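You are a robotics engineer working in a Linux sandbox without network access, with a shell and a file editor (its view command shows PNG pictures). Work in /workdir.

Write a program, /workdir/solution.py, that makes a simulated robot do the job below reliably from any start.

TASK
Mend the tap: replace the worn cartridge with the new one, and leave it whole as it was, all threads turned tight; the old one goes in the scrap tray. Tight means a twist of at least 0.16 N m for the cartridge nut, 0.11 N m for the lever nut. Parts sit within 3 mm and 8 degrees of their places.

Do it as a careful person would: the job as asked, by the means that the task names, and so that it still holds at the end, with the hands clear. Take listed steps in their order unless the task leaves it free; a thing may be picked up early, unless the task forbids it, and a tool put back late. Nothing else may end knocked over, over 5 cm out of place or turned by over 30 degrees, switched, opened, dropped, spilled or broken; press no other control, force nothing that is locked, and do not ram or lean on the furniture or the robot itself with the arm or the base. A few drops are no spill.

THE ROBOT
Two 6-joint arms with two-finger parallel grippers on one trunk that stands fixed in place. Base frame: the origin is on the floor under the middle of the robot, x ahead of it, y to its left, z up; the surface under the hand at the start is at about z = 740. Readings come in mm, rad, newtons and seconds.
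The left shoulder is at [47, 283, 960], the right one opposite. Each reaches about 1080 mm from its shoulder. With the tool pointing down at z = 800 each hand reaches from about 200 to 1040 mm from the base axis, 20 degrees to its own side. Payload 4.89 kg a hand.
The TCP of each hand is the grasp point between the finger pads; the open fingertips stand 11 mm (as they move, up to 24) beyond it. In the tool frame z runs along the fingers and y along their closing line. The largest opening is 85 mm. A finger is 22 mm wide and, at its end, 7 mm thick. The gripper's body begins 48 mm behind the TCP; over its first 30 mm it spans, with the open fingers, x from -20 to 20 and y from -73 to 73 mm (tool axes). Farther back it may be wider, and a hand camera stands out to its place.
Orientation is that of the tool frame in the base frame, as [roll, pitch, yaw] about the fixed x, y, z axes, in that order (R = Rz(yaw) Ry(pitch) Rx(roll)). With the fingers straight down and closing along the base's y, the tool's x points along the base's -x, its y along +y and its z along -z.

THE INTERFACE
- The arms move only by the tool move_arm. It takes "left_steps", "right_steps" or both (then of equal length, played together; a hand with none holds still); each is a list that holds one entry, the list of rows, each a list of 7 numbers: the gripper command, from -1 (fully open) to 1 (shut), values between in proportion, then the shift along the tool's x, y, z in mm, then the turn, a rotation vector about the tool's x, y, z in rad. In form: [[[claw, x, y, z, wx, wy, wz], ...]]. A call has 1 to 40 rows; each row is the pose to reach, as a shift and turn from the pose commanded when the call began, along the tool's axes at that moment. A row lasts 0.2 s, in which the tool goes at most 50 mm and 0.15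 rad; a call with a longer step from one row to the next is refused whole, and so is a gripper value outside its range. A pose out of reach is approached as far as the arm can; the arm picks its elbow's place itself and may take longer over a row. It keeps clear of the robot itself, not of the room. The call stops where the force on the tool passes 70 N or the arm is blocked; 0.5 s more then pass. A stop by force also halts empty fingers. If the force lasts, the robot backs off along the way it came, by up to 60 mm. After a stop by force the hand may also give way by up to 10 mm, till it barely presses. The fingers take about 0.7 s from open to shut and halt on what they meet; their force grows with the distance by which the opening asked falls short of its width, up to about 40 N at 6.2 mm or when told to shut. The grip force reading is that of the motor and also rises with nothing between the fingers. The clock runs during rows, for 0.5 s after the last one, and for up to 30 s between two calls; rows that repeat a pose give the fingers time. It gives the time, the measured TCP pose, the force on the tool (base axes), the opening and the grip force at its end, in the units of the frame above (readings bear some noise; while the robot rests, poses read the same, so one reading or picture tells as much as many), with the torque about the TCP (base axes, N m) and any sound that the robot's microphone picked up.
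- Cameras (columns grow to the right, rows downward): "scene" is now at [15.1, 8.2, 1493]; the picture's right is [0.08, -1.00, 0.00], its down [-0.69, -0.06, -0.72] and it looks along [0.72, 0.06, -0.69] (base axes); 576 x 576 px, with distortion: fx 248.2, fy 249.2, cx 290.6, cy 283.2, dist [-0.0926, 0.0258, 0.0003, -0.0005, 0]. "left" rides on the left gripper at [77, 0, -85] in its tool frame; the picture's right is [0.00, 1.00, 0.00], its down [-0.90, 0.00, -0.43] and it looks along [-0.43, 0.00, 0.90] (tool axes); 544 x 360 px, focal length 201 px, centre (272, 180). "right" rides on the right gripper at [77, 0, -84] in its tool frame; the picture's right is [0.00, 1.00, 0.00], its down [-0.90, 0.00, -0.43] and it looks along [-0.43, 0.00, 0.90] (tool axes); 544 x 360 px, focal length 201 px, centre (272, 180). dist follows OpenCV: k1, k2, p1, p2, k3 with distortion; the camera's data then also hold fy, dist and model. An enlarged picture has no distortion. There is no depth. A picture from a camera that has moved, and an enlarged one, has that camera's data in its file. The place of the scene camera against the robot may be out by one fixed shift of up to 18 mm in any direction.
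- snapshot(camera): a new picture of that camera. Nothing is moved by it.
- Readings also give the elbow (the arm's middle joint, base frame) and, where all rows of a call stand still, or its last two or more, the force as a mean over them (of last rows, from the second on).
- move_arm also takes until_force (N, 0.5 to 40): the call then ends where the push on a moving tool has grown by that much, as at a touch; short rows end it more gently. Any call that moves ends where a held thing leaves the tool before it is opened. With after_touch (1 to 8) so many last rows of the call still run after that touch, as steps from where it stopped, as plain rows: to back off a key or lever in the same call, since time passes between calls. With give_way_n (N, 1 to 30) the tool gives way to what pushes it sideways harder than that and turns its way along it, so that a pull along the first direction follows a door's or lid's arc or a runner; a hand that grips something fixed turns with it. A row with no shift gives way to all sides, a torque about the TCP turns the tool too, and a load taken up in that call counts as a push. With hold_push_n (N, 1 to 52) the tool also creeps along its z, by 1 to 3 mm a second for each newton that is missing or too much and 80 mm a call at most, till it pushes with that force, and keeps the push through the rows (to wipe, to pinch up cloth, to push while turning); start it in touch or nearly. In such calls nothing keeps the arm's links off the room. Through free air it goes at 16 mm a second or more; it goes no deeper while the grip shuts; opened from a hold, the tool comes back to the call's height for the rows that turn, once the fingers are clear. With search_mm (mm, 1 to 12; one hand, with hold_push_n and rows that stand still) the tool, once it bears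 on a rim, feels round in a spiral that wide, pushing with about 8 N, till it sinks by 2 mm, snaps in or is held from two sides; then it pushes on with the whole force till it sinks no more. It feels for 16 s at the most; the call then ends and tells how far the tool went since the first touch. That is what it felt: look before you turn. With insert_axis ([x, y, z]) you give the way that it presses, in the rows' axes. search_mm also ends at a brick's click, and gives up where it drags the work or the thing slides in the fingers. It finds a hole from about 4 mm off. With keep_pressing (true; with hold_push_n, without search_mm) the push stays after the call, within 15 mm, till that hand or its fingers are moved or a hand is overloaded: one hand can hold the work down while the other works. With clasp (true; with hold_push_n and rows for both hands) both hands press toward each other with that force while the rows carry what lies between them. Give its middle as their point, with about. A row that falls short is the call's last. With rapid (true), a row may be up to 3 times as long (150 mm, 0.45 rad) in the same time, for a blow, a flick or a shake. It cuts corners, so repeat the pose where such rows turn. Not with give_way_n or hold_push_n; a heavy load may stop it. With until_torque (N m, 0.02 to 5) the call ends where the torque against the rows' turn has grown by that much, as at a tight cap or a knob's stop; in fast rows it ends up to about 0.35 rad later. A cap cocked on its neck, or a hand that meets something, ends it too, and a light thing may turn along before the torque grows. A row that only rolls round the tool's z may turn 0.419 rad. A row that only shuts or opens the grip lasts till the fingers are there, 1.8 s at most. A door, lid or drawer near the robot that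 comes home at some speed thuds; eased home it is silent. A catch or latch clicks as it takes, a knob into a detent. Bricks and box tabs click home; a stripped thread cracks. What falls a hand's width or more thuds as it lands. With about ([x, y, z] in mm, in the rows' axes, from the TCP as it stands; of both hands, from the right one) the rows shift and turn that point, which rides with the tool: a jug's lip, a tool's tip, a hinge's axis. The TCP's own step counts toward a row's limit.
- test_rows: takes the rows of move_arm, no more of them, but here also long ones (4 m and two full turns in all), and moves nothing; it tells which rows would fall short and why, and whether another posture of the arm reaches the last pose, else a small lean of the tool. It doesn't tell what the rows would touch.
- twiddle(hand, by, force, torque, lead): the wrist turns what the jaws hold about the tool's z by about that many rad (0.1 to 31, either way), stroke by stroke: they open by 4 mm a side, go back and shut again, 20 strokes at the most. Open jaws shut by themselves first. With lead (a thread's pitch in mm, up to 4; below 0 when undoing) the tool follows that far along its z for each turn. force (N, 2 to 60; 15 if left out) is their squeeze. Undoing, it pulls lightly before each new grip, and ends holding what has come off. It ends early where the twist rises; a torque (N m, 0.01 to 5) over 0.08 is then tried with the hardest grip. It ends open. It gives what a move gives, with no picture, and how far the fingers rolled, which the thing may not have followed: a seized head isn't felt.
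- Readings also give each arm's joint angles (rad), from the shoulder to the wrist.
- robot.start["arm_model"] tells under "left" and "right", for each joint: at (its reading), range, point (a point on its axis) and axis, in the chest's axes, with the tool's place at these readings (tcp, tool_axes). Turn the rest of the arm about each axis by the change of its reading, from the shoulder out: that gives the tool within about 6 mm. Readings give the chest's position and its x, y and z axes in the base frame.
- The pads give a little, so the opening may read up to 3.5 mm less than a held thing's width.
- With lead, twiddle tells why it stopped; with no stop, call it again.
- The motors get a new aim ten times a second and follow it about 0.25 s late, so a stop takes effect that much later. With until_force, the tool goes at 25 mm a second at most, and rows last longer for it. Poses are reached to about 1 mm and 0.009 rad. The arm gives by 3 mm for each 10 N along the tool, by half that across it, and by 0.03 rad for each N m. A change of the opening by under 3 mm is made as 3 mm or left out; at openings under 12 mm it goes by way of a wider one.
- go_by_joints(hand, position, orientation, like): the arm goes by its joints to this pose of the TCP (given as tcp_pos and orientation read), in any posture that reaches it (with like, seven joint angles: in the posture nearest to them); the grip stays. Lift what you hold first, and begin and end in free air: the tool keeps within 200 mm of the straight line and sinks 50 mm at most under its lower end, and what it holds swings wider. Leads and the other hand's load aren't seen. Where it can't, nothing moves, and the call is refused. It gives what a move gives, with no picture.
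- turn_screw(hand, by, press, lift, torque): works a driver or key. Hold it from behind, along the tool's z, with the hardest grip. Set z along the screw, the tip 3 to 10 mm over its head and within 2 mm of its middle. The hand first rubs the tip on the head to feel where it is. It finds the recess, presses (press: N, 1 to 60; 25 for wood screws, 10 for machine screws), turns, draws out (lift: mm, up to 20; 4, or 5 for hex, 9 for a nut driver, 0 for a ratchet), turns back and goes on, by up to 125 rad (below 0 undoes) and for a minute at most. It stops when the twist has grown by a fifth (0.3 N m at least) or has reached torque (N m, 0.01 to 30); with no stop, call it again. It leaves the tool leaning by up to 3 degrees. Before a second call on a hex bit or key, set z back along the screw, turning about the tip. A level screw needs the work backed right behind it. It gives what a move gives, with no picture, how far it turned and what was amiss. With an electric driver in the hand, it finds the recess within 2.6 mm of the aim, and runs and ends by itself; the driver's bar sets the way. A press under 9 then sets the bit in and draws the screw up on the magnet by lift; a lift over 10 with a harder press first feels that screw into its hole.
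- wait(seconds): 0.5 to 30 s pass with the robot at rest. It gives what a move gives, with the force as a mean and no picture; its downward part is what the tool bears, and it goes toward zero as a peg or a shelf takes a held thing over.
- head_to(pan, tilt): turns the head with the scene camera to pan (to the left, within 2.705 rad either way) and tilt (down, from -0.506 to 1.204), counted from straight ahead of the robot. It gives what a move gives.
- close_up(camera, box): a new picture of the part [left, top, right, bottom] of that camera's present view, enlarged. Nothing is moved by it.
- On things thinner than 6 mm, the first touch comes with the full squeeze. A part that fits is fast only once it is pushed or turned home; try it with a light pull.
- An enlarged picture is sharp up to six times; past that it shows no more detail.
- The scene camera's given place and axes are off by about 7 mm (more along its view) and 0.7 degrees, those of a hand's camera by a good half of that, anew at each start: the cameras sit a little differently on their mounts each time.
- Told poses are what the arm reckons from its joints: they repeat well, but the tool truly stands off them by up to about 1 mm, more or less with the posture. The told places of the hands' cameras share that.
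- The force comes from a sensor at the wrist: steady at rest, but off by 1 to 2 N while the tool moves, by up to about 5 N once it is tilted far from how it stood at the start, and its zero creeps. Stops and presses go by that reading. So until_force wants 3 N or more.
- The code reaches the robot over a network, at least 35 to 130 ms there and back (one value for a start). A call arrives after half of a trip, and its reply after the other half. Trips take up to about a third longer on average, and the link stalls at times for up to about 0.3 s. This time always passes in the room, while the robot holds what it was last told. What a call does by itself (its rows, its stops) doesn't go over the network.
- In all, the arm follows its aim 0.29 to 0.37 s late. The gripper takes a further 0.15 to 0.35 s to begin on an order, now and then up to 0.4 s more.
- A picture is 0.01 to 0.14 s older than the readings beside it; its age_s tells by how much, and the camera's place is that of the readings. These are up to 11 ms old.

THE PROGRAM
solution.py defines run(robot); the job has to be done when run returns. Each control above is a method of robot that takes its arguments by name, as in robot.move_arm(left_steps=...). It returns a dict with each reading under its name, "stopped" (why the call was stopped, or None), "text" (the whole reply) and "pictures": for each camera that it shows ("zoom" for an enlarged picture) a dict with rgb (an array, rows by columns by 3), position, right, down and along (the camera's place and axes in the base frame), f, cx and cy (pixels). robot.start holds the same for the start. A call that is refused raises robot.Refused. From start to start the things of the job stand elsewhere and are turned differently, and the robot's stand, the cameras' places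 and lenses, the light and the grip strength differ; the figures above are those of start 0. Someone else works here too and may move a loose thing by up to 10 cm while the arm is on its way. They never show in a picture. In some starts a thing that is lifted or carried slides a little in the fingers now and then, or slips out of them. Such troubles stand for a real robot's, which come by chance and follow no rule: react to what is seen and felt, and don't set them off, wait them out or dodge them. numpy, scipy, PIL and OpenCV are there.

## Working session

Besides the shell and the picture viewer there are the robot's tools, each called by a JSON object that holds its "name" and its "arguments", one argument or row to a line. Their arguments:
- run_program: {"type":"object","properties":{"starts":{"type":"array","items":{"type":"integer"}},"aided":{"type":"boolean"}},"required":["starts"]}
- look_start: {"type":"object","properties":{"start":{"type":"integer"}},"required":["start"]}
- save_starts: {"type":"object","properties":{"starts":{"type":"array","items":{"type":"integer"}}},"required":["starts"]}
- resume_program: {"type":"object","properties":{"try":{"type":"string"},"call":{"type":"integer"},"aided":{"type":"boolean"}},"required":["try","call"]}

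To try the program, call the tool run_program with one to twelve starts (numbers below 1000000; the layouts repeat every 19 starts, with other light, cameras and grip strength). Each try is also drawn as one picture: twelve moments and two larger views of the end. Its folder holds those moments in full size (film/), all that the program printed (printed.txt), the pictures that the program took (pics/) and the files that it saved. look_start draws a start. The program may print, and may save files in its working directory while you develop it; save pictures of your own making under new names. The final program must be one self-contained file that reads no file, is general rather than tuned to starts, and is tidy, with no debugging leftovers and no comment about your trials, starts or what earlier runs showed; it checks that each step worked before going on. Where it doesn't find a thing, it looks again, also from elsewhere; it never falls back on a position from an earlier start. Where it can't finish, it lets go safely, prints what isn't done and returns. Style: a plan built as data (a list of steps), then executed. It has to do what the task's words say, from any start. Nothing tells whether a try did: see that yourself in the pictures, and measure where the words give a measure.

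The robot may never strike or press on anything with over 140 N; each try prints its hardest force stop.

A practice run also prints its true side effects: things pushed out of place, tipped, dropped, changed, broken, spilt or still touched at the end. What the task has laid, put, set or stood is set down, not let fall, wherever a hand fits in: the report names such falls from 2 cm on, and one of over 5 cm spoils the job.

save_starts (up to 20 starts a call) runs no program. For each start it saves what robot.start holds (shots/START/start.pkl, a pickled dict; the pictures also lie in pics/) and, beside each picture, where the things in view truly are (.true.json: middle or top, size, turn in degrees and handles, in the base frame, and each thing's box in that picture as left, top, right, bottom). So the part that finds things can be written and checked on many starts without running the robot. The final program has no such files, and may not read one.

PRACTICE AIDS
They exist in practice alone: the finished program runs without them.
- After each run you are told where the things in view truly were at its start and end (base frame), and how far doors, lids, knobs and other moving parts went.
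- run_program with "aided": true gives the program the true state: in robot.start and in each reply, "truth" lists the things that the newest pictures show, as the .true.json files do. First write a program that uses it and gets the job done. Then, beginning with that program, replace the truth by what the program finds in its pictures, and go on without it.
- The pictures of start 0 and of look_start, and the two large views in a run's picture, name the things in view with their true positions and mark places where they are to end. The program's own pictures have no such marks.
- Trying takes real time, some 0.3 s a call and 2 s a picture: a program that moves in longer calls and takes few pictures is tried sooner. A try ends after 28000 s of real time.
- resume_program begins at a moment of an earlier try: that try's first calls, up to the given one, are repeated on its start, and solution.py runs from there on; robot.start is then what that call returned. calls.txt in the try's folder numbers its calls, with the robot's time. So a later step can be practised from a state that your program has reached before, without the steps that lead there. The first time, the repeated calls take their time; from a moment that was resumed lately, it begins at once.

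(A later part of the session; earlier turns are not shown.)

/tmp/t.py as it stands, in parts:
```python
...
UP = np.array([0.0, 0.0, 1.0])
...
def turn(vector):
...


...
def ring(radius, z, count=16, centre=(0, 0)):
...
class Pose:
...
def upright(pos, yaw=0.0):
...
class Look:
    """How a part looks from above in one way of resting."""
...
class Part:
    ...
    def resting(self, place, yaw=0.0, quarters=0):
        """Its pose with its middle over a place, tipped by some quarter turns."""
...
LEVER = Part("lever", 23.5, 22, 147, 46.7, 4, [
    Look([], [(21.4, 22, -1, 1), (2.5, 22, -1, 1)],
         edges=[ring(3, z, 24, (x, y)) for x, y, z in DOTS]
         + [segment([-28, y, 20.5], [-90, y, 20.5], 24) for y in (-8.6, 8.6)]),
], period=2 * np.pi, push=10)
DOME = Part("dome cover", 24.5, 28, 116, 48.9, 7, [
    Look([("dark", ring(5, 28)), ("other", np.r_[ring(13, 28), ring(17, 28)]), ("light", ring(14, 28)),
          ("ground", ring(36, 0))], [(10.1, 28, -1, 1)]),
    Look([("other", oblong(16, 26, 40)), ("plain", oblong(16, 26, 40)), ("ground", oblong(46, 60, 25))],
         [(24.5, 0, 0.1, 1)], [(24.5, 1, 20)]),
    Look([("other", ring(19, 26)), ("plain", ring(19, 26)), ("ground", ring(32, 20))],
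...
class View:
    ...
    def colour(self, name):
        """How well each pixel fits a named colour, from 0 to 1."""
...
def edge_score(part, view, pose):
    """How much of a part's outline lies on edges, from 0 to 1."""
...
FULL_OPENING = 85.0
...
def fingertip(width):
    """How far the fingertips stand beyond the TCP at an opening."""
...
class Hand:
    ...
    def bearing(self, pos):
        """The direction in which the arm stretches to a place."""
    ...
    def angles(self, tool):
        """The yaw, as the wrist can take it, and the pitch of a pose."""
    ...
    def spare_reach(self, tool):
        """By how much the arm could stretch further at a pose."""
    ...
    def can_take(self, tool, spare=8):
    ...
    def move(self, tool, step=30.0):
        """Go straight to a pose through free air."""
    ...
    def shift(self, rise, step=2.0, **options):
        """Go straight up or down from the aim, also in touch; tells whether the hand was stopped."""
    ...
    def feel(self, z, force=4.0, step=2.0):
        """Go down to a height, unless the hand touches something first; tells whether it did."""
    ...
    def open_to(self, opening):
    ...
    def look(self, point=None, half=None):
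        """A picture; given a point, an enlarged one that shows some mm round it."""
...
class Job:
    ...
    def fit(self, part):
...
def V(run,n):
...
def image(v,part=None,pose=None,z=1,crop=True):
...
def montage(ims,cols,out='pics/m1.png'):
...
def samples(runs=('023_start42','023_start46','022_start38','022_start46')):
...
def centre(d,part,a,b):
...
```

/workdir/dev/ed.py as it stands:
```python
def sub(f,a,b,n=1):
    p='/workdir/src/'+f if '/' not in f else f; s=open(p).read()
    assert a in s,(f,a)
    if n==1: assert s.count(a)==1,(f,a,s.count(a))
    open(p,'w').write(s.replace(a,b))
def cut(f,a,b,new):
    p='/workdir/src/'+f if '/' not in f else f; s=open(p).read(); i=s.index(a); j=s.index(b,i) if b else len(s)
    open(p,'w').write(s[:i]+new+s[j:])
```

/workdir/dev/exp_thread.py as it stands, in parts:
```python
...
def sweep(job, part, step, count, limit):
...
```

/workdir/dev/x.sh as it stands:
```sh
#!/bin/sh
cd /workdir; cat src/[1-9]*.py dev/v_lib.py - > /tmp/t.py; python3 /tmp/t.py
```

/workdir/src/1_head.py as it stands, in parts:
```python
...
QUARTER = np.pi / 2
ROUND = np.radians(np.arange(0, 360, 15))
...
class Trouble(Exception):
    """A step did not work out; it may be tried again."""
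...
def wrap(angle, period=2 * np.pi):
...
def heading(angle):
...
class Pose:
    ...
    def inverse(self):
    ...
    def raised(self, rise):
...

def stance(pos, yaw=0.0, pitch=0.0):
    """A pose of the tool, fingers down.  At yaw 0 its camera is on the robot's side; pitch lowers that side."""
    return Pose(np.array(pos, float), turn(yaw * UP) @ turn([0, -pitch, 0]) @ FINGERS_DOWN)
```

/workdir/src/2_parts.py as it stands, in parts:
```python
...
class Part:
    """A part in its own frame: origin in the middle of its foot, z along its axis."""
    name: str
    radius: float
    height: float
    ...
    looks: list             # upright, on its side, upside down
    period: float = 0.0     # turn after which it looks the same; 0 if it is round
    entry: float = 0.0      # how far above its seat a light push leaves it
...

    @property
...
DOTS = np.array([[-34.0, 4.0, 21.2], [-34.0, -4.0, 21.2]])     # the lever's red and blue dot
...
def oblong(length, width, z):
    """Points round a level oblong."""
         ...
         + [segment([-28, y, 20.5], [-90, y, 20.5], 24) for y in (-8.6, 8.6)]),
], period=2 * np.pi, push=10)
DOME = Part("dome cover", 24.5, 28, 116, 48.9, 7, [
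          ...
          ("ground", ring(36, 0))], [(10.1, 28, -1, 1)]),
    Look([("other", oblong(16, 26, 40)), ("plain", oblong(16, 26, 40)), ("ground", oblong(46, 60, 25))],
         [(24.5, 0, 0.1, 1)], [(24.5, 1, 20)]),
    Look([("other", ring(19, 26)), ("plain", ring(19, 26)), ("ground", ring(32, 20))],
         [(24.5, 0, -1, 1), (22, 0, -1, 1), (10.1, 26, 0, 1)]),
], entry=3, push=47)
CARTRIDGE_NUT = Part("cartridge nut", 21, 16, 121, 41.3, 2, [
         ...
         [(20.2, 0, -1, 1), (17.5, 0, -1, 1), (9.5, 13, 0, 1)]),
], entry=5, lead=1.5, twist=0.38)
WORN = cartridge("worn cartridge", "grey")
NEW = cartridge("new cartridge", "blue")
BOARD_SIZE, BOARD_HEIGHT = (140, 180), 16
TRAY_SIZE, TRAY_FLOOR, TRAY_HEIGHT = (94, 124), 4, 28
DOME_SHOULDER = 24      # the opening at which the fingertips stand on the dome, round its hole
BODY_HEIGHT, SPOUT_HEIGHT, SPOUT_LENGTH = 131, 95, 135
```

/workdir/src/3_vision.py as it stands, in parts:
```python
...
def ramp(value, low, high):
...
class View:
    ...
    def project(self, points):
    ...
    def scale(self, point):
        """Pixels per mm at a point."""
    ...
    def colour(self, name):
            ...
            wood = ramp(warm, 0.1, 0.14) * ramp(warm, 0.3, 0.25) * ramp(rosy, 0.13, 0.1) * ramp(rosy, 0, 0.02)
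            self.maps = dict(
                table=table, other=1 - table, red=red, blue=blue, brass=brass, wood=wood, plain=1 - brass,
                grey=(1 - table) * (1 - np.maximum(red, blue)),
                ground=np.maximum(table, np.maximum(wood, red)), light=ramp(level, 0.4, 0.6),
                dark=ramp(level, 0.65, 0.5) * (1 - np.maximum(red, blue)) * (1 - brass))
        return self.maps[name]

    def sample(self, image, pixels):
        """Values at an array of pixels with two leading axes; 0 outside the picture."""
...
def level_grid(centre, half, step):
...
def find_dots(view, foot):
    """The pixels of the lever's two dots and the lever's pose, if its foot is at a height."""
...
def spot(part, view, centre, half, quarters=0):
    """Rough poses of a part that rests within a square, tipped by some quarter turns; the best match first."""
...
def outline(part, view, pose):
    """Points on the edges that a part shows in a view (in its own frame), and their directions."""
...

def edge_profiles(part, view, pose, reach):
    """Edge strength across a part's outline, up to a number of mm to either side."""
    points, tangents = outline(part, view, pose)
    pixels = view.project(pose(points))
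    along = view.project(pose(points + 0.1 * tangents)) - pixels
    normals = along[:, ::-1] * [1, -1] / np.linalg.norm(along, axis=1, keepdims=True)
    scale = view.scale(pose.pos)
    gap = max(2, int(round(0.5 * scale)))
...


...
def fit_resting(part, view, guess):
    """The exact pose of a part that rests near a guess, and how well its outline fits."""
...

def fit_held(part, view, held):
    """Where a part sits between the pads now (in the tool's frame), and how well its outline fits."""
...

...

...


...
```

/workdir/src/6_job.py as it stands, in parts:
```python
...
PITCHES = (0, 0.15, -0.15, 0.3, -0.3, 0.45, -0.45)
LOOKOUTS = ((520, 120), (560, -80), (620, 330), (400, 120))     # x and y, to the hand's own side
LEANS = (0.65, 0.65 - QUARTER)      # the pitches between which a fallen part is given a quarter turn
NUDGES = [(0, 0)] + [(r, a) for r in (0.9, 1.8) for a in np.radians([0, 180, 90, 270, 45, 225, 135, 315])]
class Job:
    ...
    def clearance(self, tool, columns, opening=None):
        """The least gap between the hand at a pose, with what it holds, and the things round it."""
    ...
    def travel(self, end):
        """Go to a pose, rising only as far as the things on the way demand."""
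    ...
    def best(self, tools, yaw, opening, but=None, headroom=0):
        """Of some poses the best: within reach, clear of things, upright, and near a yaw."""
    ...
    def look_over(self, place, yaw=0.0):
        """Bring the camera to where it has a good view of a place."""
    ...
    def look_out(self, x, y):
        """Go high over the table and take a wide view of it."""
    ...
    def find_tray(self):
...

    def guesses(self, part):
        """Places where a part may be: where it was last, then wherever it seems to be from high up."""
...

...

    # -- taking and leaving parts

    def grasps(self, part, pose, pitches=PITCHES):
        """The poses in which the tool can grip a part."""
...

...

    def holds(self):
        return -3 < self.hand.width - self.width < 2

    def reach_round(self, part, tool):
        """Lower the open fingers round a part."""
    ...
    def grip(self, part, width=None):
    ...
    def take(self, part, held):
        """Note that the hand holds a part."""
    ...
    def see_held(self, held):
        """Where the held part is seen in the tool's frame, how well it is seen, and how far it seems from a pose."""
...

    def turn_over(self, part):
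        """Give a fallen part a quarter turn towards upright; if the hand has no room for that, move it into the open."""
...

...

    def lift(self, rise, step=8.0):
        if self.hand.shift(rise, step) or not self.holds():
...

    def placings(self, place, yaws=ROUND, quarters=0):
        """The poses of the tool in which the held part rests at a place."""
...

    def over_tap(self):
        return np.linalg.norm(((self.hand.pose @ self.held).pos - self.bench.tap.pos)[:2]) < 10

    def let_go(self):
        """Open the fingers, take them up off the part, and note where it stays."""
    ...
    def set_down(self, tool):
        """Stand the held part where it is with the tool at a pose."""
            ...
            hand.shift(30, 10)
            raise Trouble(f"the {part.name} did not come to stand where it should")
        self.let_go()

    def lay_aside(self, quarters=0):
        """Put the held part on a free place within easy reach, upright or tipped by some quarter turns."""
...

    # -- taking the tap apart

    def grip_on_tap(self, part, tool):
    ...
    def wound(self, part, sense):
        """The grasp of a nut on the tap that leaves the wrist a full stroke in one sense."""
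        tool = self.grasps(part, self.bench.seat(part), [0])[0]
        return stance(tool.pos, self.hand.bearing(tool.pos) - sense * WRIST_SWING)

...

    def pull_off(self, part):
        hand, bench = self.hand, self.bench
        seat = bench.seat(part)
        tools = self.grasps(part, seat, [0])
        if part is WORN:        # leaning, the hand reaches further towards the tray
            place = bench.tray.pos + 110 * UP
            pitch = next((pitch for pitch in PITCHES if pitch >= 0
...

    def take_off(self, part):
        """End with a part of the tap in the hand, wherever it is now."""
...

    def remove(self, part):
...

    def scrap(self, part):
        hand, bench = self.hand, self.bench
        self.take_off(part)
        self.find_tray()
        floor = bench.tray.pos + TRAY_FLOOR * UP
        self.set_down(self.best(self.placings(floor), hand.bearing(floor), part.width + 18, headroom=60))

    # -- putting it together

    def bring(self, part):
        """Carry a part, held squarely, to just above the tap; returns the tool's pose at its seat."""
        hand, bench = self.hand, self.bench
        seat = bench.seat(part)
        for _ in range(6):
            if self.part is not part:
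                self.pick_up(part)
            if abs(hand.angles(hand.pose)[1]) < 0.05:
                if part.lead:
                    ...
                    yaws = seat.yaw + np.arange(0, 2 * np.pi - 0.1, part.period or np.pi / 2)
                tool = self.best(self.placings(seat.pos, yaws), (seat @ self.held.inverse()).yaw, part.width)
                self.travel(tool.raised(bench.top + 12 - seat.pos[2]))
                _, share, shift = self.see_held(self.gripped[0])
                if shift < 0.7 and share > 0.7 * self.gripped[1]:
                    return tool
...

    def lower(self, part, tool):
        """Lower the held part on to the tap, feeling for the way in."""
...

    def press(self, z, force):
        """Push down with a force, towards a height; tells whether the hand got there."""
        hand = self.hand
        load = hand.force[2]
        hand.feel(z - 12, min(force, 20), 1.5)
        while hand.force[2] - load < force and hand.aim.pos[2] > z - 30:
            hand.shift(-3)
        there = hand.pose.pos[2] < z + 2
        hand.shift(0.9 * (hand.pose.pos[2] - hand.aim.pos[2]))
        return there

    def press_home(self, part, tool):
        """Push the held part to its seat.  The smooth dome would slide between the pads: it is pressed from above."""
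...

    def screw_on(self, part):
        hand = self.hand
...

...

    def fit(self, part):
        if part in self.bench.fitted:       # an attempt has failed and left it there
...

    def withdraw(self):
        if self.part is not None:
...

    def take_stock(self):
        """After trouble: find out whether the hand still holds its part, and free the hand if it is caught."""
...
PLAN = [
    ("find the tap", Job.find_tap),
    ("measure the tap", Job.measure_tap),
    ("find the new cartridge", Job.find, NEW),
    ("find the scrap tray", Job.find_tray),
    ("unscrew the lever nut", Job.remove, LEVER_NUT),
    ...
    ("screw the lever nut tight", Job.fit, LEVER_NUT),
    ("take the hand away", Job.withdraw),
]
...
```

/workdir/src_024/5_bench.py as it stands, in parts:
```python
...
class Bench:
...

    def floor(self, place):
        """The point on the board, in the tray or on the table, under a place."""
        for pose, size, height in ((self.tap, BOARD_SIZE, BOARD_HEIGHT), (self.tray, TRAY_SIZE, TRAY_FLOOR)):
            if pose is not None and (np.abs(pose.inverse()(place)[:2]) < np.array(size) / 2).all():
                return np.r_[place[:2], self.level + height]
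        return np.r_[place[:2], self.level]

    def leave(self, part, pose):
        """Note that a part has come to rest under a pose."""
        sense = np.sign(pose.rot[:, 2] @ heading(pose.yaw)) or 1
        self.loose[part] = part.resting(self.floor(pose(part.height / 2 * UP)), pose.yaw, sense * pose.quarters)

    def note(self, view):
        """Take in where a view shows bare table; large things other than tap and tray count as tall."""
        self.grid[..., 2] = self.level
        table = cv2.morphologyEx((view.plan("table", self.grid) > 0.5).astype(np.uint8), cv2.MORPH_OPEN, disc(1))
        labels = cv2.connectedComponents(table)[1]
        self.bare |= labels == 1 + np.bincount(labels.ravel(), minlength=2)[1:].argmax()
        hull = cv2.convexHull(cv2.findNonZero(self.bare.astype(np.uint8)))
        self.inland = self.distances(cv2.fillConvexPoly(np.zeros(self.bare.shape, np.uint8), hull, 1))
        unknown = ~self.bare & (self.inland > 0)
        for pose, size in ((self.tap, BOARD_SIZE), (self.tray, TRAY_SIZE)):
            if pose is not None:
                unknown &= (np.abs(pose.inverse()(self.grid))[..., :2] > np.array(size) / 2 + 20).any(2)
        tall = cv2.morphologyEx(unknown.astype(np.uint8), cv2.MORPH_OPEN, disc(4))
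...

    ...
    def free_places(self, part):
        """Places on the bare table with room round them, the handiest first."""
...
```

View /workdir/pics/m1.png

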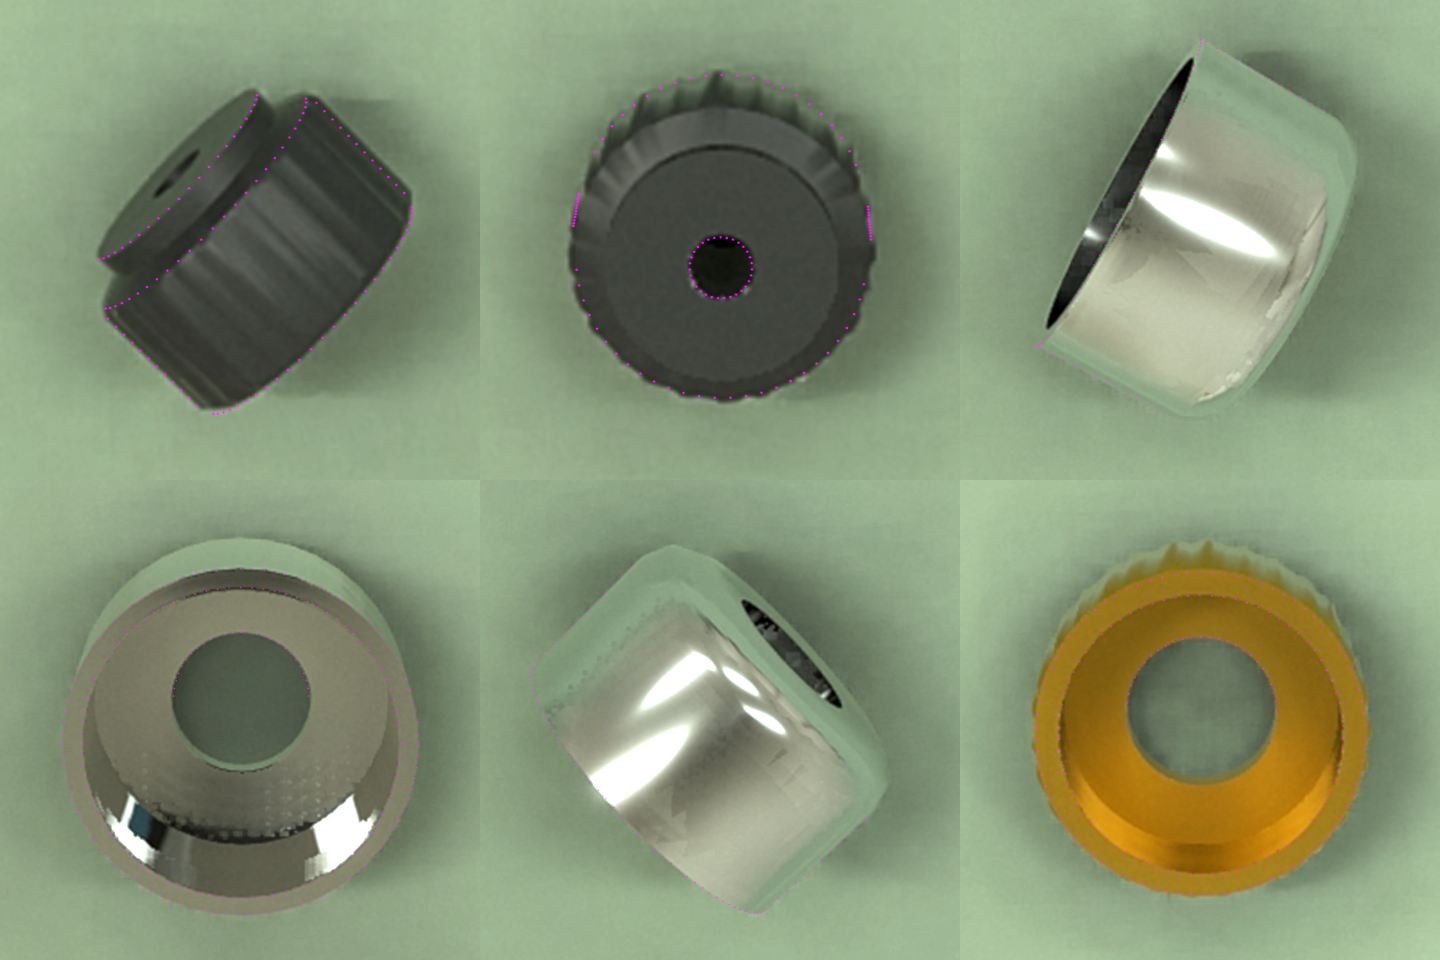

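```bash
cd /workdir/dev; python3 - <<'E'
from ed import *
sub('3_vision.py','''def edge_profiles(part, view, pose, reach):
    """Edge strength across a part's outline, up to a number of mm to either side."""
    points, tangents = outline(part, view, pose)
    pixels = view.project(pose(points))
    along = view.project(pose(points + 0.1 * tangents)) - pixels
    normals = along[:, ::-1] * [1, -1] / np.linalg.norm(along, axis=1, keepdims=True)
''','''def drawn_outline(part, view, pose):
    """A part's outline: its points, their pixels, and the directions across it in the picture."""
    points, tangents = outline(part, view, pose)
    pixels = view.project(pose(points))
    along = view.project(pose(points + 0.1 * tangents)) - pixels
    return points, pixels, along[:, ::-1] * [1, -1] / np.linalg.norm(along, axis=1, keepdims=True)


def edge_profiles(part, view, pose, reach):
    """Edge strength across a part's outline, up to a number of mm to either side."""
    points, pixels, normals = drawn_outline(part, view, pose)
''')
sub('3_vision.py','''def fit_held(''','''def sweep(part, view, guess):
    """Of the poses round a rough guess at a fallen part, the one whose outline meets most edges."""
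    middle = guess(part.height / 2 * UP)
    shifts = level_grid(np.zeros(3), 7, 0.7).reshape(-1, 3)
    offsets = view.project(middle + shifts) - view.project(middle)
    tones, found = np.sqrt(view.rgb + 10), []
    for yaw in np.radians(np.arange(0, 360, 4)) if guess.quarters == 1 else [0.0]:
        pose = Pose(middle - turn(yaw * UP) @ middle, turn(yaw * UP)) @ guess
        _, pixels, normals = drawn_outline(part, view, pose)
        sides = [view.sample(tones, pixels + side * view.scale(middle) * normals + offsets[:, None]) for side in (-0.6, 0.6)]
        scores = np.tanh(np.linalg.norm(sides[0] - sides[1], axis=2)).mean(1)
        found.append((scores.max(), Pose(pose.pos + shifts[scores.argmax()], pose.rot)))
    return max(found, key=lambda item: item[0])[1]


def recognise(part, view, floor, yaw=0.0):
    """The pose of a part that stands or lies near a point on the ground, and how well its outline fits."""
    guesses = spot(part, view, floor, 18)[:1] or [upright(floor, yaw)]
    for quarters in range(1, len(part.looks)):
        guesses += [sweep(part, view, guess) for guess in spot(part, view, floor, 18, quarters)[:1]]
    return max((fit_resting(part, view, guess) for guess in guesses), key=lambda fit: fit[1])


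def fit_held(''')
E
cat > /tmp/a.py <<'E'
import time
ims=[]
for d,part,a,b,q in samples():
    if part is LEVER: continue
    v=V(d,b); c=centre(d,part,a,b); floor=np.r_[c[:2],v.p['level']]
    if c[2]>800: continue
    out=[]; t0=time.time()
    for k in range(len(part.looks)):
        g=spot(part,v,floor,18,k)
        if not g: out.append('  - '); continue
        p,s=fit_resting(part,v,sweep(part,v,g[0]) if k else g[0]); out.append('%.2f'%s)
        if k==q and q: 
            top=p.rot[:,2]; out[-1]+=str((p(part.middle)-c)[:2].round(1))+(' dir %.2f'%(np.arctan2(top[1],top[0])%(2*np.pi)) if q==1 else '')
    w=V(d,a); wide=[round(min([np.linalg.norm((g(part.middle)-c)[:2]) for g in spot(part,w,floor,130,k)],default=-1)) for k in range(len(part.looks))]
    if q or d.startswith('022'): print(d[-2:],b,part.name,q,out,wide,round(time.time()-t0,1))
E
./x.sh < /tmp/a.py; grep -h SAMPLE ../runs/023_start46/log.txt | sed 's/.*SAMPLE//' | grep " 9. " | tr '\n' ';'
```

```text
42 117 lever nut 1 ['0.31', '0.65[ 0.2 -0.5] dir 0.77', '0.33'] [0, 0, 0] 0.8
42 136 lever nut 2 ['0.70', '0.30', '0.83[0.2 0.3]'] [4, 0, 4] 0.8
42 154 lever nut 1 ['0.25', '0.88[ 1.  -0.1] dir 4.18', '0.29'] [1, 0, 1] 0.8
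42 228 dome cover 1 ['0.13', '0.48[-2.7  1.2] dir 1.05', '0.14'] [94, 7, 5] 0.8
42 249 dome cover 2 ['0.33', '0.16', '0.66[0.1 0. ]'] [5, 3, 1] 0.8
42 268 dome cover 1 ['0.19', '0.54[ 0.3 -0.1] dir 2.35', '0.12'] [104, 0, 8] 0.8
42 347 cartridge nut 1 ['0.07', '0.89[0.3 0. ] dir 1.04', '0.14'] [14, 0, 14] 0.7
42 365 cartridge nut 2 ['0.32', '0.21', '0.76[-0.1 -0.8]'] [3, 0, 1] 0.8
42 383 cartridge nut 1 ['0.12', '0.90[1.  0.6] dir 0.78', '0.11'] [7, 5, 6] 0.8
42 441 worn cartridge 1 ['0.12', '0.54[1.6 0.6] dir 0.24'] [6, 0] 0.8
42 504 new cartridge 1 ['0.09', '0.71[ 1.6 -0. ] dir 0.25'] [3, 0] 0.8
46 118 lever nut 1 ['0.24', '0.82[-1.5 -1.1] dir 1.29', '0.25'] [1, 0, 1] 0.8
46 138 lever nut 2 ['0.68', '0.37', '0.86[0.4 4.2]'] [5, 3, 5] 0.8
46 172 lever nut 2 ['0.76', '0.36', '0.85[ 1.2 -0.2]'] [1, 0, 1] 0.7
46 191 lever nut 1 ['0.25', '0.88[-1.1 -1. ] dir 4.44', '0.33'] [1, 3, 1] 0.8
46 267 dome cover 1 ['0.17', '0.44[-1.2 -0.6] dir 6.27', '0.19'] [92, 113, 121] 0.8
46 286 dome cover 2 ['0.35', '0.20', '0.62[-0.5 -0.2]'] [5, 108, 121] 0.8
46 306 dome cover 1 ['0.24', '0.68[-2.4 -0.2] dir 4.46', '0.21'] [8, 5, 9] 0.9
46 387 cartridge nut 1 ['0.08', '0.87[-0.9 -0.7] dir 0.01', '0.13'] [20, 0, 13] 0.9
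46 406 cartridge nut 2 ['0.31', '0.22', '0.73[-4.3 -1.9]'] [6, 6, 5] 1.0
46 426 cartridge nut 1 ['0.12', '0.95[-0.9  0.5] dir 2.11', '0.10'] [13, 0, 10] 0.8
46 483 worn cartridge 1 ['0.18', '0.65[-0.4 -0.5] dir 0.01'] [2, 0] 0.9
38 138 dome cover 2 ['0.31', '0.26', '0.54[0.1 0.8]'] [4, 6, 4] 0.9
38 177 cartridge nut 2 ['0.35', '0.22', '0.66[0.  0.7]'] [2, 0, 1] 0.8
38 196 worn cartridge 1 ['0.08', '0.53[0.4 1.8] dir 1.65'] [19, 3] 0.8
38 221 new cartridge 1 ['0.10', '0.76[1.5 1.1] dir 0.42'] [5, 3] 0.8
46 98 lever nut 0 ['0.89', '0.29', '0.66'] [4, 0, 4] 0.8
46 136 dome cover 0 ['0.61', '0.36', '0.44'] [3, 141, 1] 1.0
46 175 cartridge nut 0 ['0.79', '0.16', '0.29'] [2, 3, 0] 0.9
46 194 worn cartridge 1 ['0.17', '0.61[-2.2 -2.3] dir 4.11'] [24, 7] 0.9
46 219 new cartridge 1 ['  - ', '0.61[-1.8 -1.3] dir 4.21'] [-1, 3] 0.8
 lever nut | 98 99 0 -0.781; lever nut | 117 118 90 1.306; lever nut | 190 191 90 1.309; dome cover | 266 267 90 0.003; dome cover | 305 306 90 4.452; cartridge nut | 386 387 90 0.006; cartridge nut | 425 426 90 2.093; worn cartridge | 482 483 90 0.005;
```

```bash
cd /workdir; dev/x.sh <<'E'
ims=[]
for d,n in (('023_start46',266),('023_start46',285),('023_start42',227),('022_start38',137)):
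    v=V(d,n); ims.append(image(v,crop=False))
for d,n in (('023_start46',266),('023_start46',285),('023_start42',227),('022_start38',137)):
    v=V(d,n); ims.append((np.dstack([v.colour('other'),v.colour('wood'),v.colour('light')*.5])*255).astype(np.uint8))
montage([cv2.resize(i,(400,265),interpolation=cv2.INTER_AREA) for i in ims],4)
E
```

```text
(no output)
```

View /workdir/pics/m1.png

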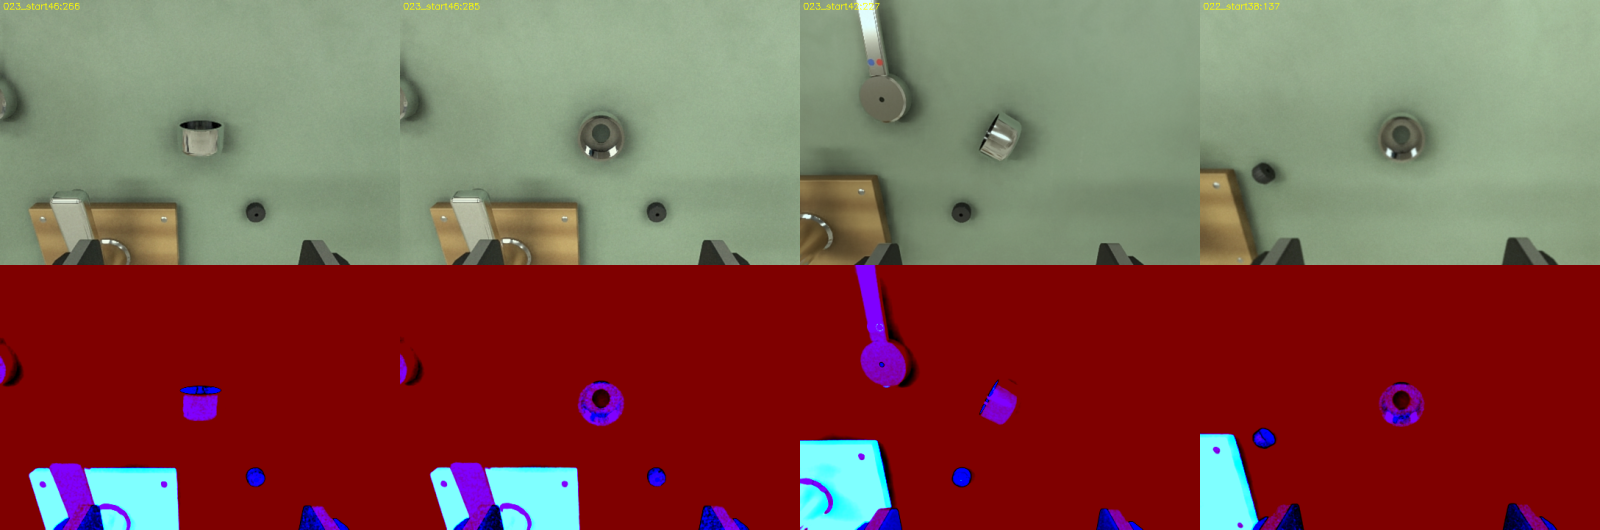

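```bash
cd /workdir/dev; python3 - <<'E'
from ed import *
sub('3_vision.py','''            self.maps = dict(
''','''            ground = np.maximum(table, np.maximum(wood, red))
            self.maps = dict(
''')
sub('3_vision.py','''                grey=(1 - table) * (1 - np.maximum(red, blue)),
                ground=np.maximum(table, np.maximum(wood, red)), light=ramp(level, 0.4, 0.6),
''','''                grey=(1 - table) * (1 - np.maximum(red, blue)), steel=(1 - ground) * (1 - np.maximum(brass, blue)),
                ground=ground, light=ramp(level, 0.4, 0.6),
''')
sub('2_parts.py','("other", oblong(16, 26, 40)), ("plain", oblong(16, 26, 40))','("steel", oblong(16, 26, 40))')
sub('2_parts.py','("other", ring(19, 26)), ("plain", ring(19, 26))','("steel", ring(19, 26))')
E
./x.sh < /tmp/a.py | grep dome; grep -n "squeez\|grip on the lever nut" ../runs/023_start46/log.txt | head -2; awk '/ 13[89] | 14[0-9] /' ../runs/023_start46/log.txt | grep -E "^\[ 1(39|4[0-6])" | cut -c1-230
```

```text
42 228 dome cover 1 ['0.13', '0.48[-2.7  1.2] dir 1.05', '0.14'] [94, 3, 5] 0.8
42 249 dome cover 2 ['0.33', '0.16', '0.67[0.1 0. ]'] [5, 3, 1] 0.9
42 268 dome cover 1 ['0.19', '0.54[ 0.3 -0.1] dir 2.35', '0.12'] [104, 0, 8] 1.0
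46 267 dome cover 1 ['0.17', '0.44[-1.2 -0.6] dir 6.27', '0.19'] [92, 3, 1] 0.7
46 286 dome cover 2 ['0.35', '0.20', '0.62[-0.5 -0.2]'] [5, 3, 1] 0.9
46 306 dome cover 1 ['0.24', '0.68[-2.4 -0.2] dir 4.46', '0.21'] [8, 5, 9] 1.2
38 138 dome cover 2 ['0.31', '0.26', '0.54[0.1 0.8]'] [4, 6, 4] 0.7
46 136 dome cover 0 ['0.61', '0.36', '0.44'] [3, 5, 1] 0.7
202:[ 145  245.9]   ! TROUBLE grip the grip on the lever nut failed
203:[ 145  245.9]  ! TROUBLE turn_over the grip on the lever nut failed
[ 139  233.0]  . 2 [-0.08  0.    0.    0.    0.    0.    0.  ]  -> [589.8, 390.4, 964.4] F [-0.7, -0.9, 0.0] T 0.0 w 46.0 q -0.199  
[ 139  233.0]  > travel  P([582.52 379.04 805.58] y60.0 t37.2)
[ 140  236.7]   . 15 [ -0.08   7.37 -11.33  54.05  -0.34  -0.59  -1.01]  -> [583.3, 379.3, 910.9] F [1.5, 0.0, 0.4] T 0.14 w 46.0 q 1.023  
[ 141  238.4]   . 5 [-0.08 63.8   0.12 83.59  0.   -0.   -0.  ]  -> [582.4, 379.0, 805.5] F [0.8, -0.9, 0.9] T 0.13 w 46.0 q 1.025  
[ 141  238.4]  > reach_round  lever nut P([582.52 379.04 766.58] y60.0 t37.2)
[ 142  241.4]   . 11 [-0.08 23.56  0.09 31.03  0.    0.    0.  ] {'until_force': 6} -> [582.3, 379.4, 766.7] F [0.8, -0.5, 0.5] T 0.11 w 46.0 q 1.025  
[ 142  241.4]  > grip  lever nut 24
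[ 143  242.6]   . 2 [1. 0. 0. 0. 0. 0. 0.]  -> [582.3, 379.0, 767.1] F [0.9, -0.5, 2.0] T 0.08 w 0.0 q 1.025 stopped in row 1 (left hand): the held thing left the tool; the commanded pose is now the measured one 
[ 144  244.4]   . 2 [-0.04  0.    0.    0.    0.    0.    0.  ]  -> [582.1, 379.0, 766.8] F [1.1, -0.4, -0.1] T 0.12 w 44.0 q 1.025  
[ 145  245.9]   . 4 [ -0.04 -15.15  -0.11 -19.89   0.     0.     0.  ]  -> [582.2, 379.2, 791.9] F [0.7, 0.1, 0.6] T 0.06 w 44.0 q 1.025  
[ 145  245.9]   ! TROUBLE grip the grip on the lever nut failed
[ 145  245.9]  ! TROUBLE turn_over the grip on the lever nut failed
[ 145  245.9] > take_stock 
[ 145  245.9] > take_off  lever nut
[ 145  245.9]  > pick_up  lever nut
[ 146  248.0]   . 2 [-1.  0.  0.  0.  0.  0.  0.]  -> [582.2, 379.1, 791.9] F [1.0, 0.0, 0.8] T 0.08 w 84.8 q 1.025  
[ 146  248.0]   > find  lever nut
[ 146  248.0]    > look_over  [590.  392.  754.9]
[ 146  248.0]     > travel  P([590.  392.  979.9] y-0.0 t0.0)
```

```bash
cd /workdir/dev; grep -n "steel" ../src/*.py | wc -l; ./x.sh <<'E'
S=[(d,b) for d,part,a,b,q in samples() if part is DOME and q==1]
P=[]
for (d,b),yaw in zip(S,(1.046,2.354,0.003,4.452)):
    v=V(d,b); c=centre(d,DOME,b-1,b); p,s=fit_resting(DOME,v,DOME.resting(np.r_[c[:2],v.p['level']],yaw,1)); P.append((v,p)); print(round(s,2),end=' ')
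print()
for z in (22,24,25,26,27,28):
    row=[]
    for r in np.arange(19,24.6,0.5):
        DOME.looks[1]=Look([],[(r,z,0.1,1)]); row.append(np.mean([edge_score(DOME,v,p) for v,p in P]))
    print(z,np.array(row))
E
```

```text
3
0.61 0.54 0.49 0.71 
22 [0.21 0.21 0.21 0.19 0.19 0.2  0.19 0.18 0.18 0.17 0.17 0.19]
24 [0.25 0.25 0.24 0.25 0.26 0.26 0.26 0.26 0.27 0.29 0.3  0.27]
25 [0.27 0.29 0.29 0.29 0.28 0.27 0.26 0.26 0.27 0.27 0.26 0.24]
26 [0.35 0.36 0.36 0.34 0.34 0.33 0.34 0.33 0.33 0.32 0.29 0.25]
27 [0.3  0.28 0.27 0.26 0.25 0.24 0.23 0.22 0.21 0.2  0.19 0.2 ]
28 [0.31 0.3  0.28 0.27 0.25 0.23 0.21 0.19 0.17 0.15 0.13 0.11]
```

```bash
cd /workdir/dev; python3 - <<'E'
from ed import *
# ---- parts
sub('2_parts.py','''    period: float = 0.0 ''','''    crown: float = 0.0      # the opening at which the fingertips stand on its top
    period: float = 0.0 ''')
sub('2_parts.py','], period=2 * np.pi, push=10)','], crown=24, period=2 * np.pi, push=10)')
sub('2_parts.py','], entry=3, push=47)','], crown=24, entry=3, push=47)')
sub('2_parts.py','], entry=5, lead=1.5','], crown=24, entry=5, lead=1.5')
sub('2_parts.py','''DOME_SHOULDER = 24      # the opening at which the fingertips stand on the dome, round its hole
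''','')
# ---- vision
cut('3_vision.py','def recognise(','def fit_held(','''def recognise(part, view, standing):
    """The pose of a part that stands about as guessed, or has fallen over there, and how well its outline fits."""
    guesses = [standing] + [sweep(part, view, guess) for quarters in range(1, len(part.looks))
                            for guess in spot(part, view, standing.pos, 18, quarters)[:1]]
    return max((fit_resting(part, view, guess) for guess in guesses), key=lambda fit: fit[1])


''')
# ---- bench
cut('5_bench.py','    def floor(','    def note(','''    def floor(self, place):
        """The point on the board, in the tray or on the table, under a place."""
        for pose, size, height in ((self.tap, BOARD_SIZE, BOARD_HEIGHT), (self.tray, TRAY_SIZE, TRAY_FLOOR)):
            if pose is not None and within(place, pose, size):
                return np.r_[place[:2], self.level + height]
        return np.r_[place[:2], self.level]

    def under(self, part, pose):
        return self.floor(pose(part.height / 2 * UP))

    def leave(self, part, pose):
        """Note that a part has come to rest under a pose."""
        self.loose[part] = part.resting(self.under(part, pose), pose.yaw, pose.quarters)

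    def in_tray(self, part):
        return part in self.loose and within(self.under(part, self.loose[part]), self.tray, np.array(TRAY_SIZE) - 20)

    def taken(self, part, place):
        """Whether something other than a part is known to be at a place."""
        things = [pose(points) for other, pose in self.loose.items() if other is not part for points, _ in other.columns]
        return np.linalg.norm((np.vstack(things + [self.tap.pos]) - place)[:, :2], axis=1).min() < 14

''')
sub('5_bench.py','''unknown &= (np.abs(pose.inverse()(self.grid))[..., :2] > np.array(size) / 2 + 20).any(2)''','''unknown &= ~within(self.grid, pose, np.array(size) + 40)''')
sub('1_head.py','''def stance(''','''def within(points, pose, size):
    """Whether points lie over an oblong."""
    return (np.abs(pose.inverse()(points)[..., :2]) < np.array(size) / 2).all(-1)


def stance(''')
# ---- job
sub('6_job.py','''LEANS = (0.65, 0.65 - QUARTER)      # the pitches between which a fallen part is given a quarter turn''','''LEANS = (0.65 - QUARTER, 0.65)      # the pitches between which a fallen part is given a quarter turn''')
cut('6_job.py','    def guesses(','    # -- taking and leaving','''    def sightings(self, part, view, centre):
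        """Rough poses of what may be a part in a view, upright ones first."""
        for quarters in range(len(part.looks)):
            for pose in spot(part, view, centre, 130, quarters):
                if not self.bench.taken(part, self.bench.under(part, pose)):
                    yield pose

    def guesses(self, part):
        """Places where a part may be: where it was last, then wherever it seems to be from high up."""
        bench = self.bench
        last = bench.under(part, bench.loose[part]) if part in bench.loose else bench.tap.pos
        if part in bench.loose:
            yield last
        tiles = level_grid([700, 0, bench.level], 480, 240).reshape(-1, 3)
        tiles = tiles[(tiles[:, 0] > 300) & (tiles[:, 0] < 1100)]
        for lookout in LOOKOUTS:
            self.look_out(*lookout)
            seen = [pose for tile in tiles for pose in self.sightings(part, self.hand.look(tile, 170), tile)]
            seen.sort(key=lambda pose: np.linalg.norm(pose.pos - last) + 300 * (pose.quarters and part not in bench.loose))
            for _ in range(4):
                if seen:
                    place = bench.under(part, seen[0])
                    seen = [pose for pose in seen if np.linalg.norm((pose.pos - place)[:2]) > 70]
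                    yield place

    def find(self, part):
        hand, bench = self.hand, self.bench
        last_yaw = bench.loose[part].yaw if part in bench.loose else 0.0
        for place in self.guesses(part):
            self.look_over(place)
            for guess in self.sightings(part, hand.look(place, 150), place):
                view, floor = hand.look(guess(part.middle), part.span), bench.under(part, guess)
                pose, share = recognise(part, view, (spot(part, view, floor, 18) or [upright(floor, guess.yaw)])[0])
                if share > 0.42:
                    bench.loose[part] = pose if part.period or pose.quarters else upright(pose.pos, last_yaw)
                    return
        raise Trouble(f"the {part.name} was not found")

''')
cut('6_job.py','    def grasps(','    def holds(','''    def pitches(self, part):
        """The pitches at which a part may be gripped.  Leaning, the hand reaches further towards the tray."""
        if part is not WORN:
            return [0] if part in self.bench.fitted else PITCHES
        hand, place = self.hand, self.bench.tray.pos + 110 * UP
        return [pitch for pitch in PITCHES if hand.can_take(stance(place, hand.bearing(place), pitch), 25)] or [max(PITCHES)]

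    def grasps(self, part, pose):
        """The poses in which the tool can grip an upright part."""
        yaws = pose.yaw + np.arange(0, 2 * np.pi - 0.1, min(part.period, np.pi)) if part.period else ROUND
        pad, pitches = upright([0, 0, 8 - fingertip(part.width)]), self.pitches(part)
        return [stance(pose.pos + (part.tips + 8 + 11 * abs(pitch)) * UP, yaw, pitch) @ pad
                for yaw in yaws for pitch in pitches]

''')
cut('6_job.py','    def turn_over(','    def lift(','''    def close_in(self, part):
        """Bring the hand over an upright part and have a close look; returns the grasp."""
        hand, bench = self.hand, self.bench
        tool = self.best(self.grasps(part, bench.loose[part]), 0.0, part.width + 22, part, 110)
        self.travel(tool.raised(part.height - part.tips + 25))
        pose, share = recognise(part, hand.look(bench.loose[part](part.middle), part.span), bench.loose[part])
        if share < 0.45:
            raise Trouble(f"the {part.name} is no longer where it was seen")
        bench.loose[part] = pose
        return min(self.grasps(part, pose), key=lambda other: np.abs(other.rot - tool.rot).sum())

    def pick_up(self, part):
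        hand, bench = self.hand, self.bench
        for _ in range(4):
            hand.open_to(FULL_OPENING)
            self.find(part)
            tool = None if bench.loose[part].quarters else self.close_in(part)
            if not bench.loose[part].quarters:
                break
            self.stand_up(part)
        else:
            raise Trouble(f"the {part.name} does not stay upright")
        hand.open_to(part.width + 22)
        hand.move(tool.raised(part.height - part.tips + 15), 10)
        self.reach_round(part, tool)
        self.grip(part)
        held = hand.pose.inverse() @ bench.loose[part]
        held.pos[1] = 0
        self.take(part, held)
        self.gripped = self.see_held(held)
        self.lift(20)

''')
cut('6_job.py','    def placings(','    def over_tap(','''    def placings(self, place, yaws=ROUND, quarters=(0, 1, -1, 2)):
        """The poses of the tool in which the held part rests at a place."""
        tools = [self.part.resting(place, yaw, tipped) @ self.held.inverse() for yaw in yaws for tipped in quarters]
        return [tool for tool in tools if LEANS[0] - 0.1 < self.hand.angles(tool)[1] < LEANS[1] + 0.1]

''')
sub('6_job.py','''            raise Trouble(f"the {part.name} did not come to stand where it should")
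        self.let_go()
''','''            raise Trouble(f"the {part.name} did not come to stand where it should")
''')
cut('6_job.py','    def lay_aside(','    # -- taking the tap apart','''    def open_places(self):
        """Free places for the held part within easy reach, the handiest first."""
        hand, columns = self.hand, self.bench.columns()
        for place in self.bench.free_places(self.part):
            if (110 < hand.spare_reach(stance(place + 225 * UP, hand.bearing(place))) < 420
                    and self.clearance(stance(place + 20 * UP), columns, FULL_OPENING) > 25):
                yield place

    def roomy(self, tool, columns):
        return self.hand.can_take(tool.raised(40), 40) and self.clearance(tool, columns, self.width + 18) > 20

    def lay_aside(self):
        part, columns = self.part, self.bench.columns()
        for place in self.open_places():
            tools = self.placings(place, [self.bench.tap.yaw] if part is LEVER else ROUND)
            tools = [tool for tool in tools if self.roomy(tool, columns)]
            if tools:
                self.set_down(self.best(tools, self.hand.pose.yaw, self.width + 18))
                return self.let_go()
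        raise Trouble(f"there is no room for the {part.name}")

    # -- parts that have fallen over

    def fallen_grasps(self, part, pose):
        """The poses in which the tool can grip a fallen part across its body."""
        waist = pose(min(part.height / 2, 18) * UP)
        height = waist[2] - self.bench.under(part, pose)[2]
        return [stance(waist, yaw, pitch) @ upright([0, 0, min(6, height - 2 - 11 * abs(pitch)) - fingertip(2 * part.radius)])
                for yaw in (ROUND if pose.quarters == 2 else (pose.yaw, pose.yaw + np.pi)) for pitch in PITCHES]

    def tipping(self, part, place, yaw, quarters):
        """The quarter turns that tip a part upright: its pose, and the tool's before and after each.

        The fingertips sit in the corner between the side that it rests on and the one that it comes to rest on."""
        sense, steps = np.sign(quarters), []
        lean = LEANS[0] if sense > 0 else LEANS[1]
        for tipped in range(quarters, 0, -sense):
            back = part.radius if tipped == 2 else part.height / 2
            tips = place + sense * (1.5 + 11 * np.cos(lean) - back) * heading(yaw) + (1.5 + 11 * abs(np.sin(lean))) * UP
            tool = stance(tips, yaw, lean) @ upright([0, 0, -fingertip(2 * part.radius)])
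            pose = part.resting(place, yaw, tipped)
            steps.append((pose, tool, part.resting(place, yaw, tipped - sense) @ pose.inverse() @ tool))
        return steps

    def room_to_tip(self, quarters):
        """Where to set the held part down so that it can be tipped upright, and the quarter turns for that."""
        part, columns = self.part, self.bench.columns()
        for place in self.open_places():
            for yaw in self.hand.bearing(place) + np.array([0, 0.4, -0.4, 2.55, -2.55, 0.8, -0.8]):
                steps = self.tipping(part, place, yaw, quarters)
                landing = steps[0][0] @ self.held.inverse()
                if all(self.roomy(tool, columns) for tool in (landing, *steps[0][1:], *steps[-1][1:])):
                    return landing, steps
        raise Trouble(f"there is no room to turn the {part.name} over")

    def stand_up(self, part):
        """Carry a fallen part into the open and tip it upright.  Between turns the loose fingers keep it from rolling."""
        hand, pose, width = self.hand, self.bench.loose[part], 2 * part.radius
        tool = self.best(self.fallen_grasps(part, pose), hand.bearing(pose.pos), width + 16, part, 60)
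        quarters = 2 if pose.quarters == 2 else round(np.cos(tool.yaw - pose.yaw))
        hand.open_to(width + 16)
        self.travel(tool.raised(width + 15))
        self.reach_round(part, tool)
        self.grip(part, width)
        self.take(part, hand.pose.inverse() @ part.resting(self.bench.under(part, pose), tool.yaw, quarters))
        self.lift(20)
        landing, steps = self.room_to_tip(quarters)
        self.set_down(landing)
        for pose, before, after in steps:
            hand.open_to(width + 8)
            hand.shift(3)
            hand.move(before.raised(4))
            self.reach_round(part, before)
            self.grip(part, width)
            self.take(part, hand.pose.inverse() @ pose)
            self.lift(40)
            self.set_down(after)
        self.let_go()

''')
sub('6_job.py','self.grasps(part, self.bench.seat(part), [0])[0]','self.grasps(part, self.bench.seat(part))[0]')
cut('6_job.py','    def pull_off(','    def take_off(','''    def pull_off(self, part):
        bench = self.bench
        self.grip_on_tap(part, self.best(self.grasps(part, bench.seat(part)), bench.tap.yaw, part.width + 14))
        self.lift(20, 2)

''')
cut('6_job.py','    def scrap(','    # -- putting it together','''    def scrap(self, part):
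        hand, bench = self.hand, self.bench
        if part in bench.loose and part not in bench.fitted:
            self.find(part)
        if not bench.in_tray(part):
            self.take_off(part)
            self.find_tray()
            floor = bench.tray.pos + TRAY_FLOOR * UP
            self.set_down(self.best(self.placings(floor), hand.bearing(floor), part.width + 18, headroom=60))
            self.let_go()
        self.find_tray()
        if not bench.in_tray(part):
            raise Trouble(f"the {part.name} is not in the tray")

''')
sub('6_job.py','''            if abs(hand.angles(hand.pose)[1]) < 0.05:''','''            if self.held.rot[2, 2] < -np.cos(0.05):''')
sub('6_job.py','self.best(self.placings(seat.pos, yaws), ','self.best(self.placings(seat.pos, yaws, [0]), ')
sub('6_job.py','if shift < 0.7 and','if shift < (1.2 if part is NEW else 0.7) and')
cut('6_job.py','    def press(','    def screw_on(','''    def press(self, z, force):
        """Push down with a force, towards a height; returns how far above that the hand stopped."""
        hand = self.hand
        load = hand.force[2]
        hand.feel(z - 12, min(force, 20), 1.5)
        while hand.force[2] - load < force - 4 and hand.aim.pos[2] > z - 30:
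            hand.shift(-3)
        rest = hand.pose.pos[2] - z
        hand.shift(0.9 * (hand.pose.pos[2] - hand.aim.pos[2]))
        return rest

''')
sub('6_job.py','load < force - 4 and','load < force and')
cut('6_job.py','    def fit(','    def withdraw(','''    def check_seat(self, part, force=5):
        """Press on a fitted part's top with the fingertips, and make sure that it is at its height."""
        hand, seat = self.hand, self.bench.seat(part)
        z = seat.pos[2] + part.height + fingertip(part.crown)
        hand.open_to(part.crown)
        rest = self.press(z, force)
        hand.shift(self.bench.top + 15 + fingertip(0) - hand.aim.pos[2], 10)
        if abs(rest) > 2:
            raise Trouble(f"the {part.name} is not home")

    def fit(self, part):
        if part in self.bench.fitted:       # an attempt has failed and left it there
            self.remove(part)
        tool = self.bring(part)
        self.lower(part, tool)
        if part.lead:
            self.screw_on(part)
        elif part is not DOME:              # the smooth dome would slide between the pads: it is pressed from above
            self.press(tool.pos[2], part.push)
        self.let_go()
        self.check_seat(part, part.push if part is DOME else 5)

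    def check_lever(self):
        hand, seat = self.hand, self.bench.seat(LEVER)
        for swing in (0.3, 1.9, -1.3):
            self.travel(stance(seat.pos + 110 * UP, hand.bearing(seat.pos) + swing))
            dots = find_dots(hand.look(seat(DOTS.mean(0)), 40), seat.pos[2])
            if dots and abs(wrap(dots[2].yaw - seat.yaw)) < np.radians(7):
                return
        raise Trouble("the lever does not point the way it did")

''')
cut('6_job.py','    ("take the hand away"',None,'''    ("check the lever", Job.check_lever),
]


def carry_out(job, words, action, *arguments):
    """Do a step, trying again after trouble; tells whether it worked."""
    for _ in range(6):
        try:
            action(job, *arguments)
            return True
        except (Trouble, job.hand.robot.Refused) as trouble:
            print(f"{words}: {trouble}")
            job.take_stock()
    return False


def run(robot):
    job = Job(robot)
    done = 0
    while done < len(PLAN) and carry_out(job, *PLAN[done]):
        done += 1
    carry_out(job, "take the hand away", Job.withdraw)
    print("Not done: " + "; ".join(step[0] for step in PLAN[done:]) if PLAN[done:] else "The tap is mended.")
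''')
E
grep -n "wound\|def grip_on_tap" ../src/6_job.py; cd ..; dev/build.sh
```

```text
372:    def grip_on_tap(self, part, tool):
386:    def wound(self, part, sense):
398:        self.grip_on_tap(part, self.wound(part, 1))
451:                    yaws = [self.wound(part, -1).yaw - (hand.pose.yaw - (hand.pose @ self.held).yaw)]
1398 /tmp/clean.py
```

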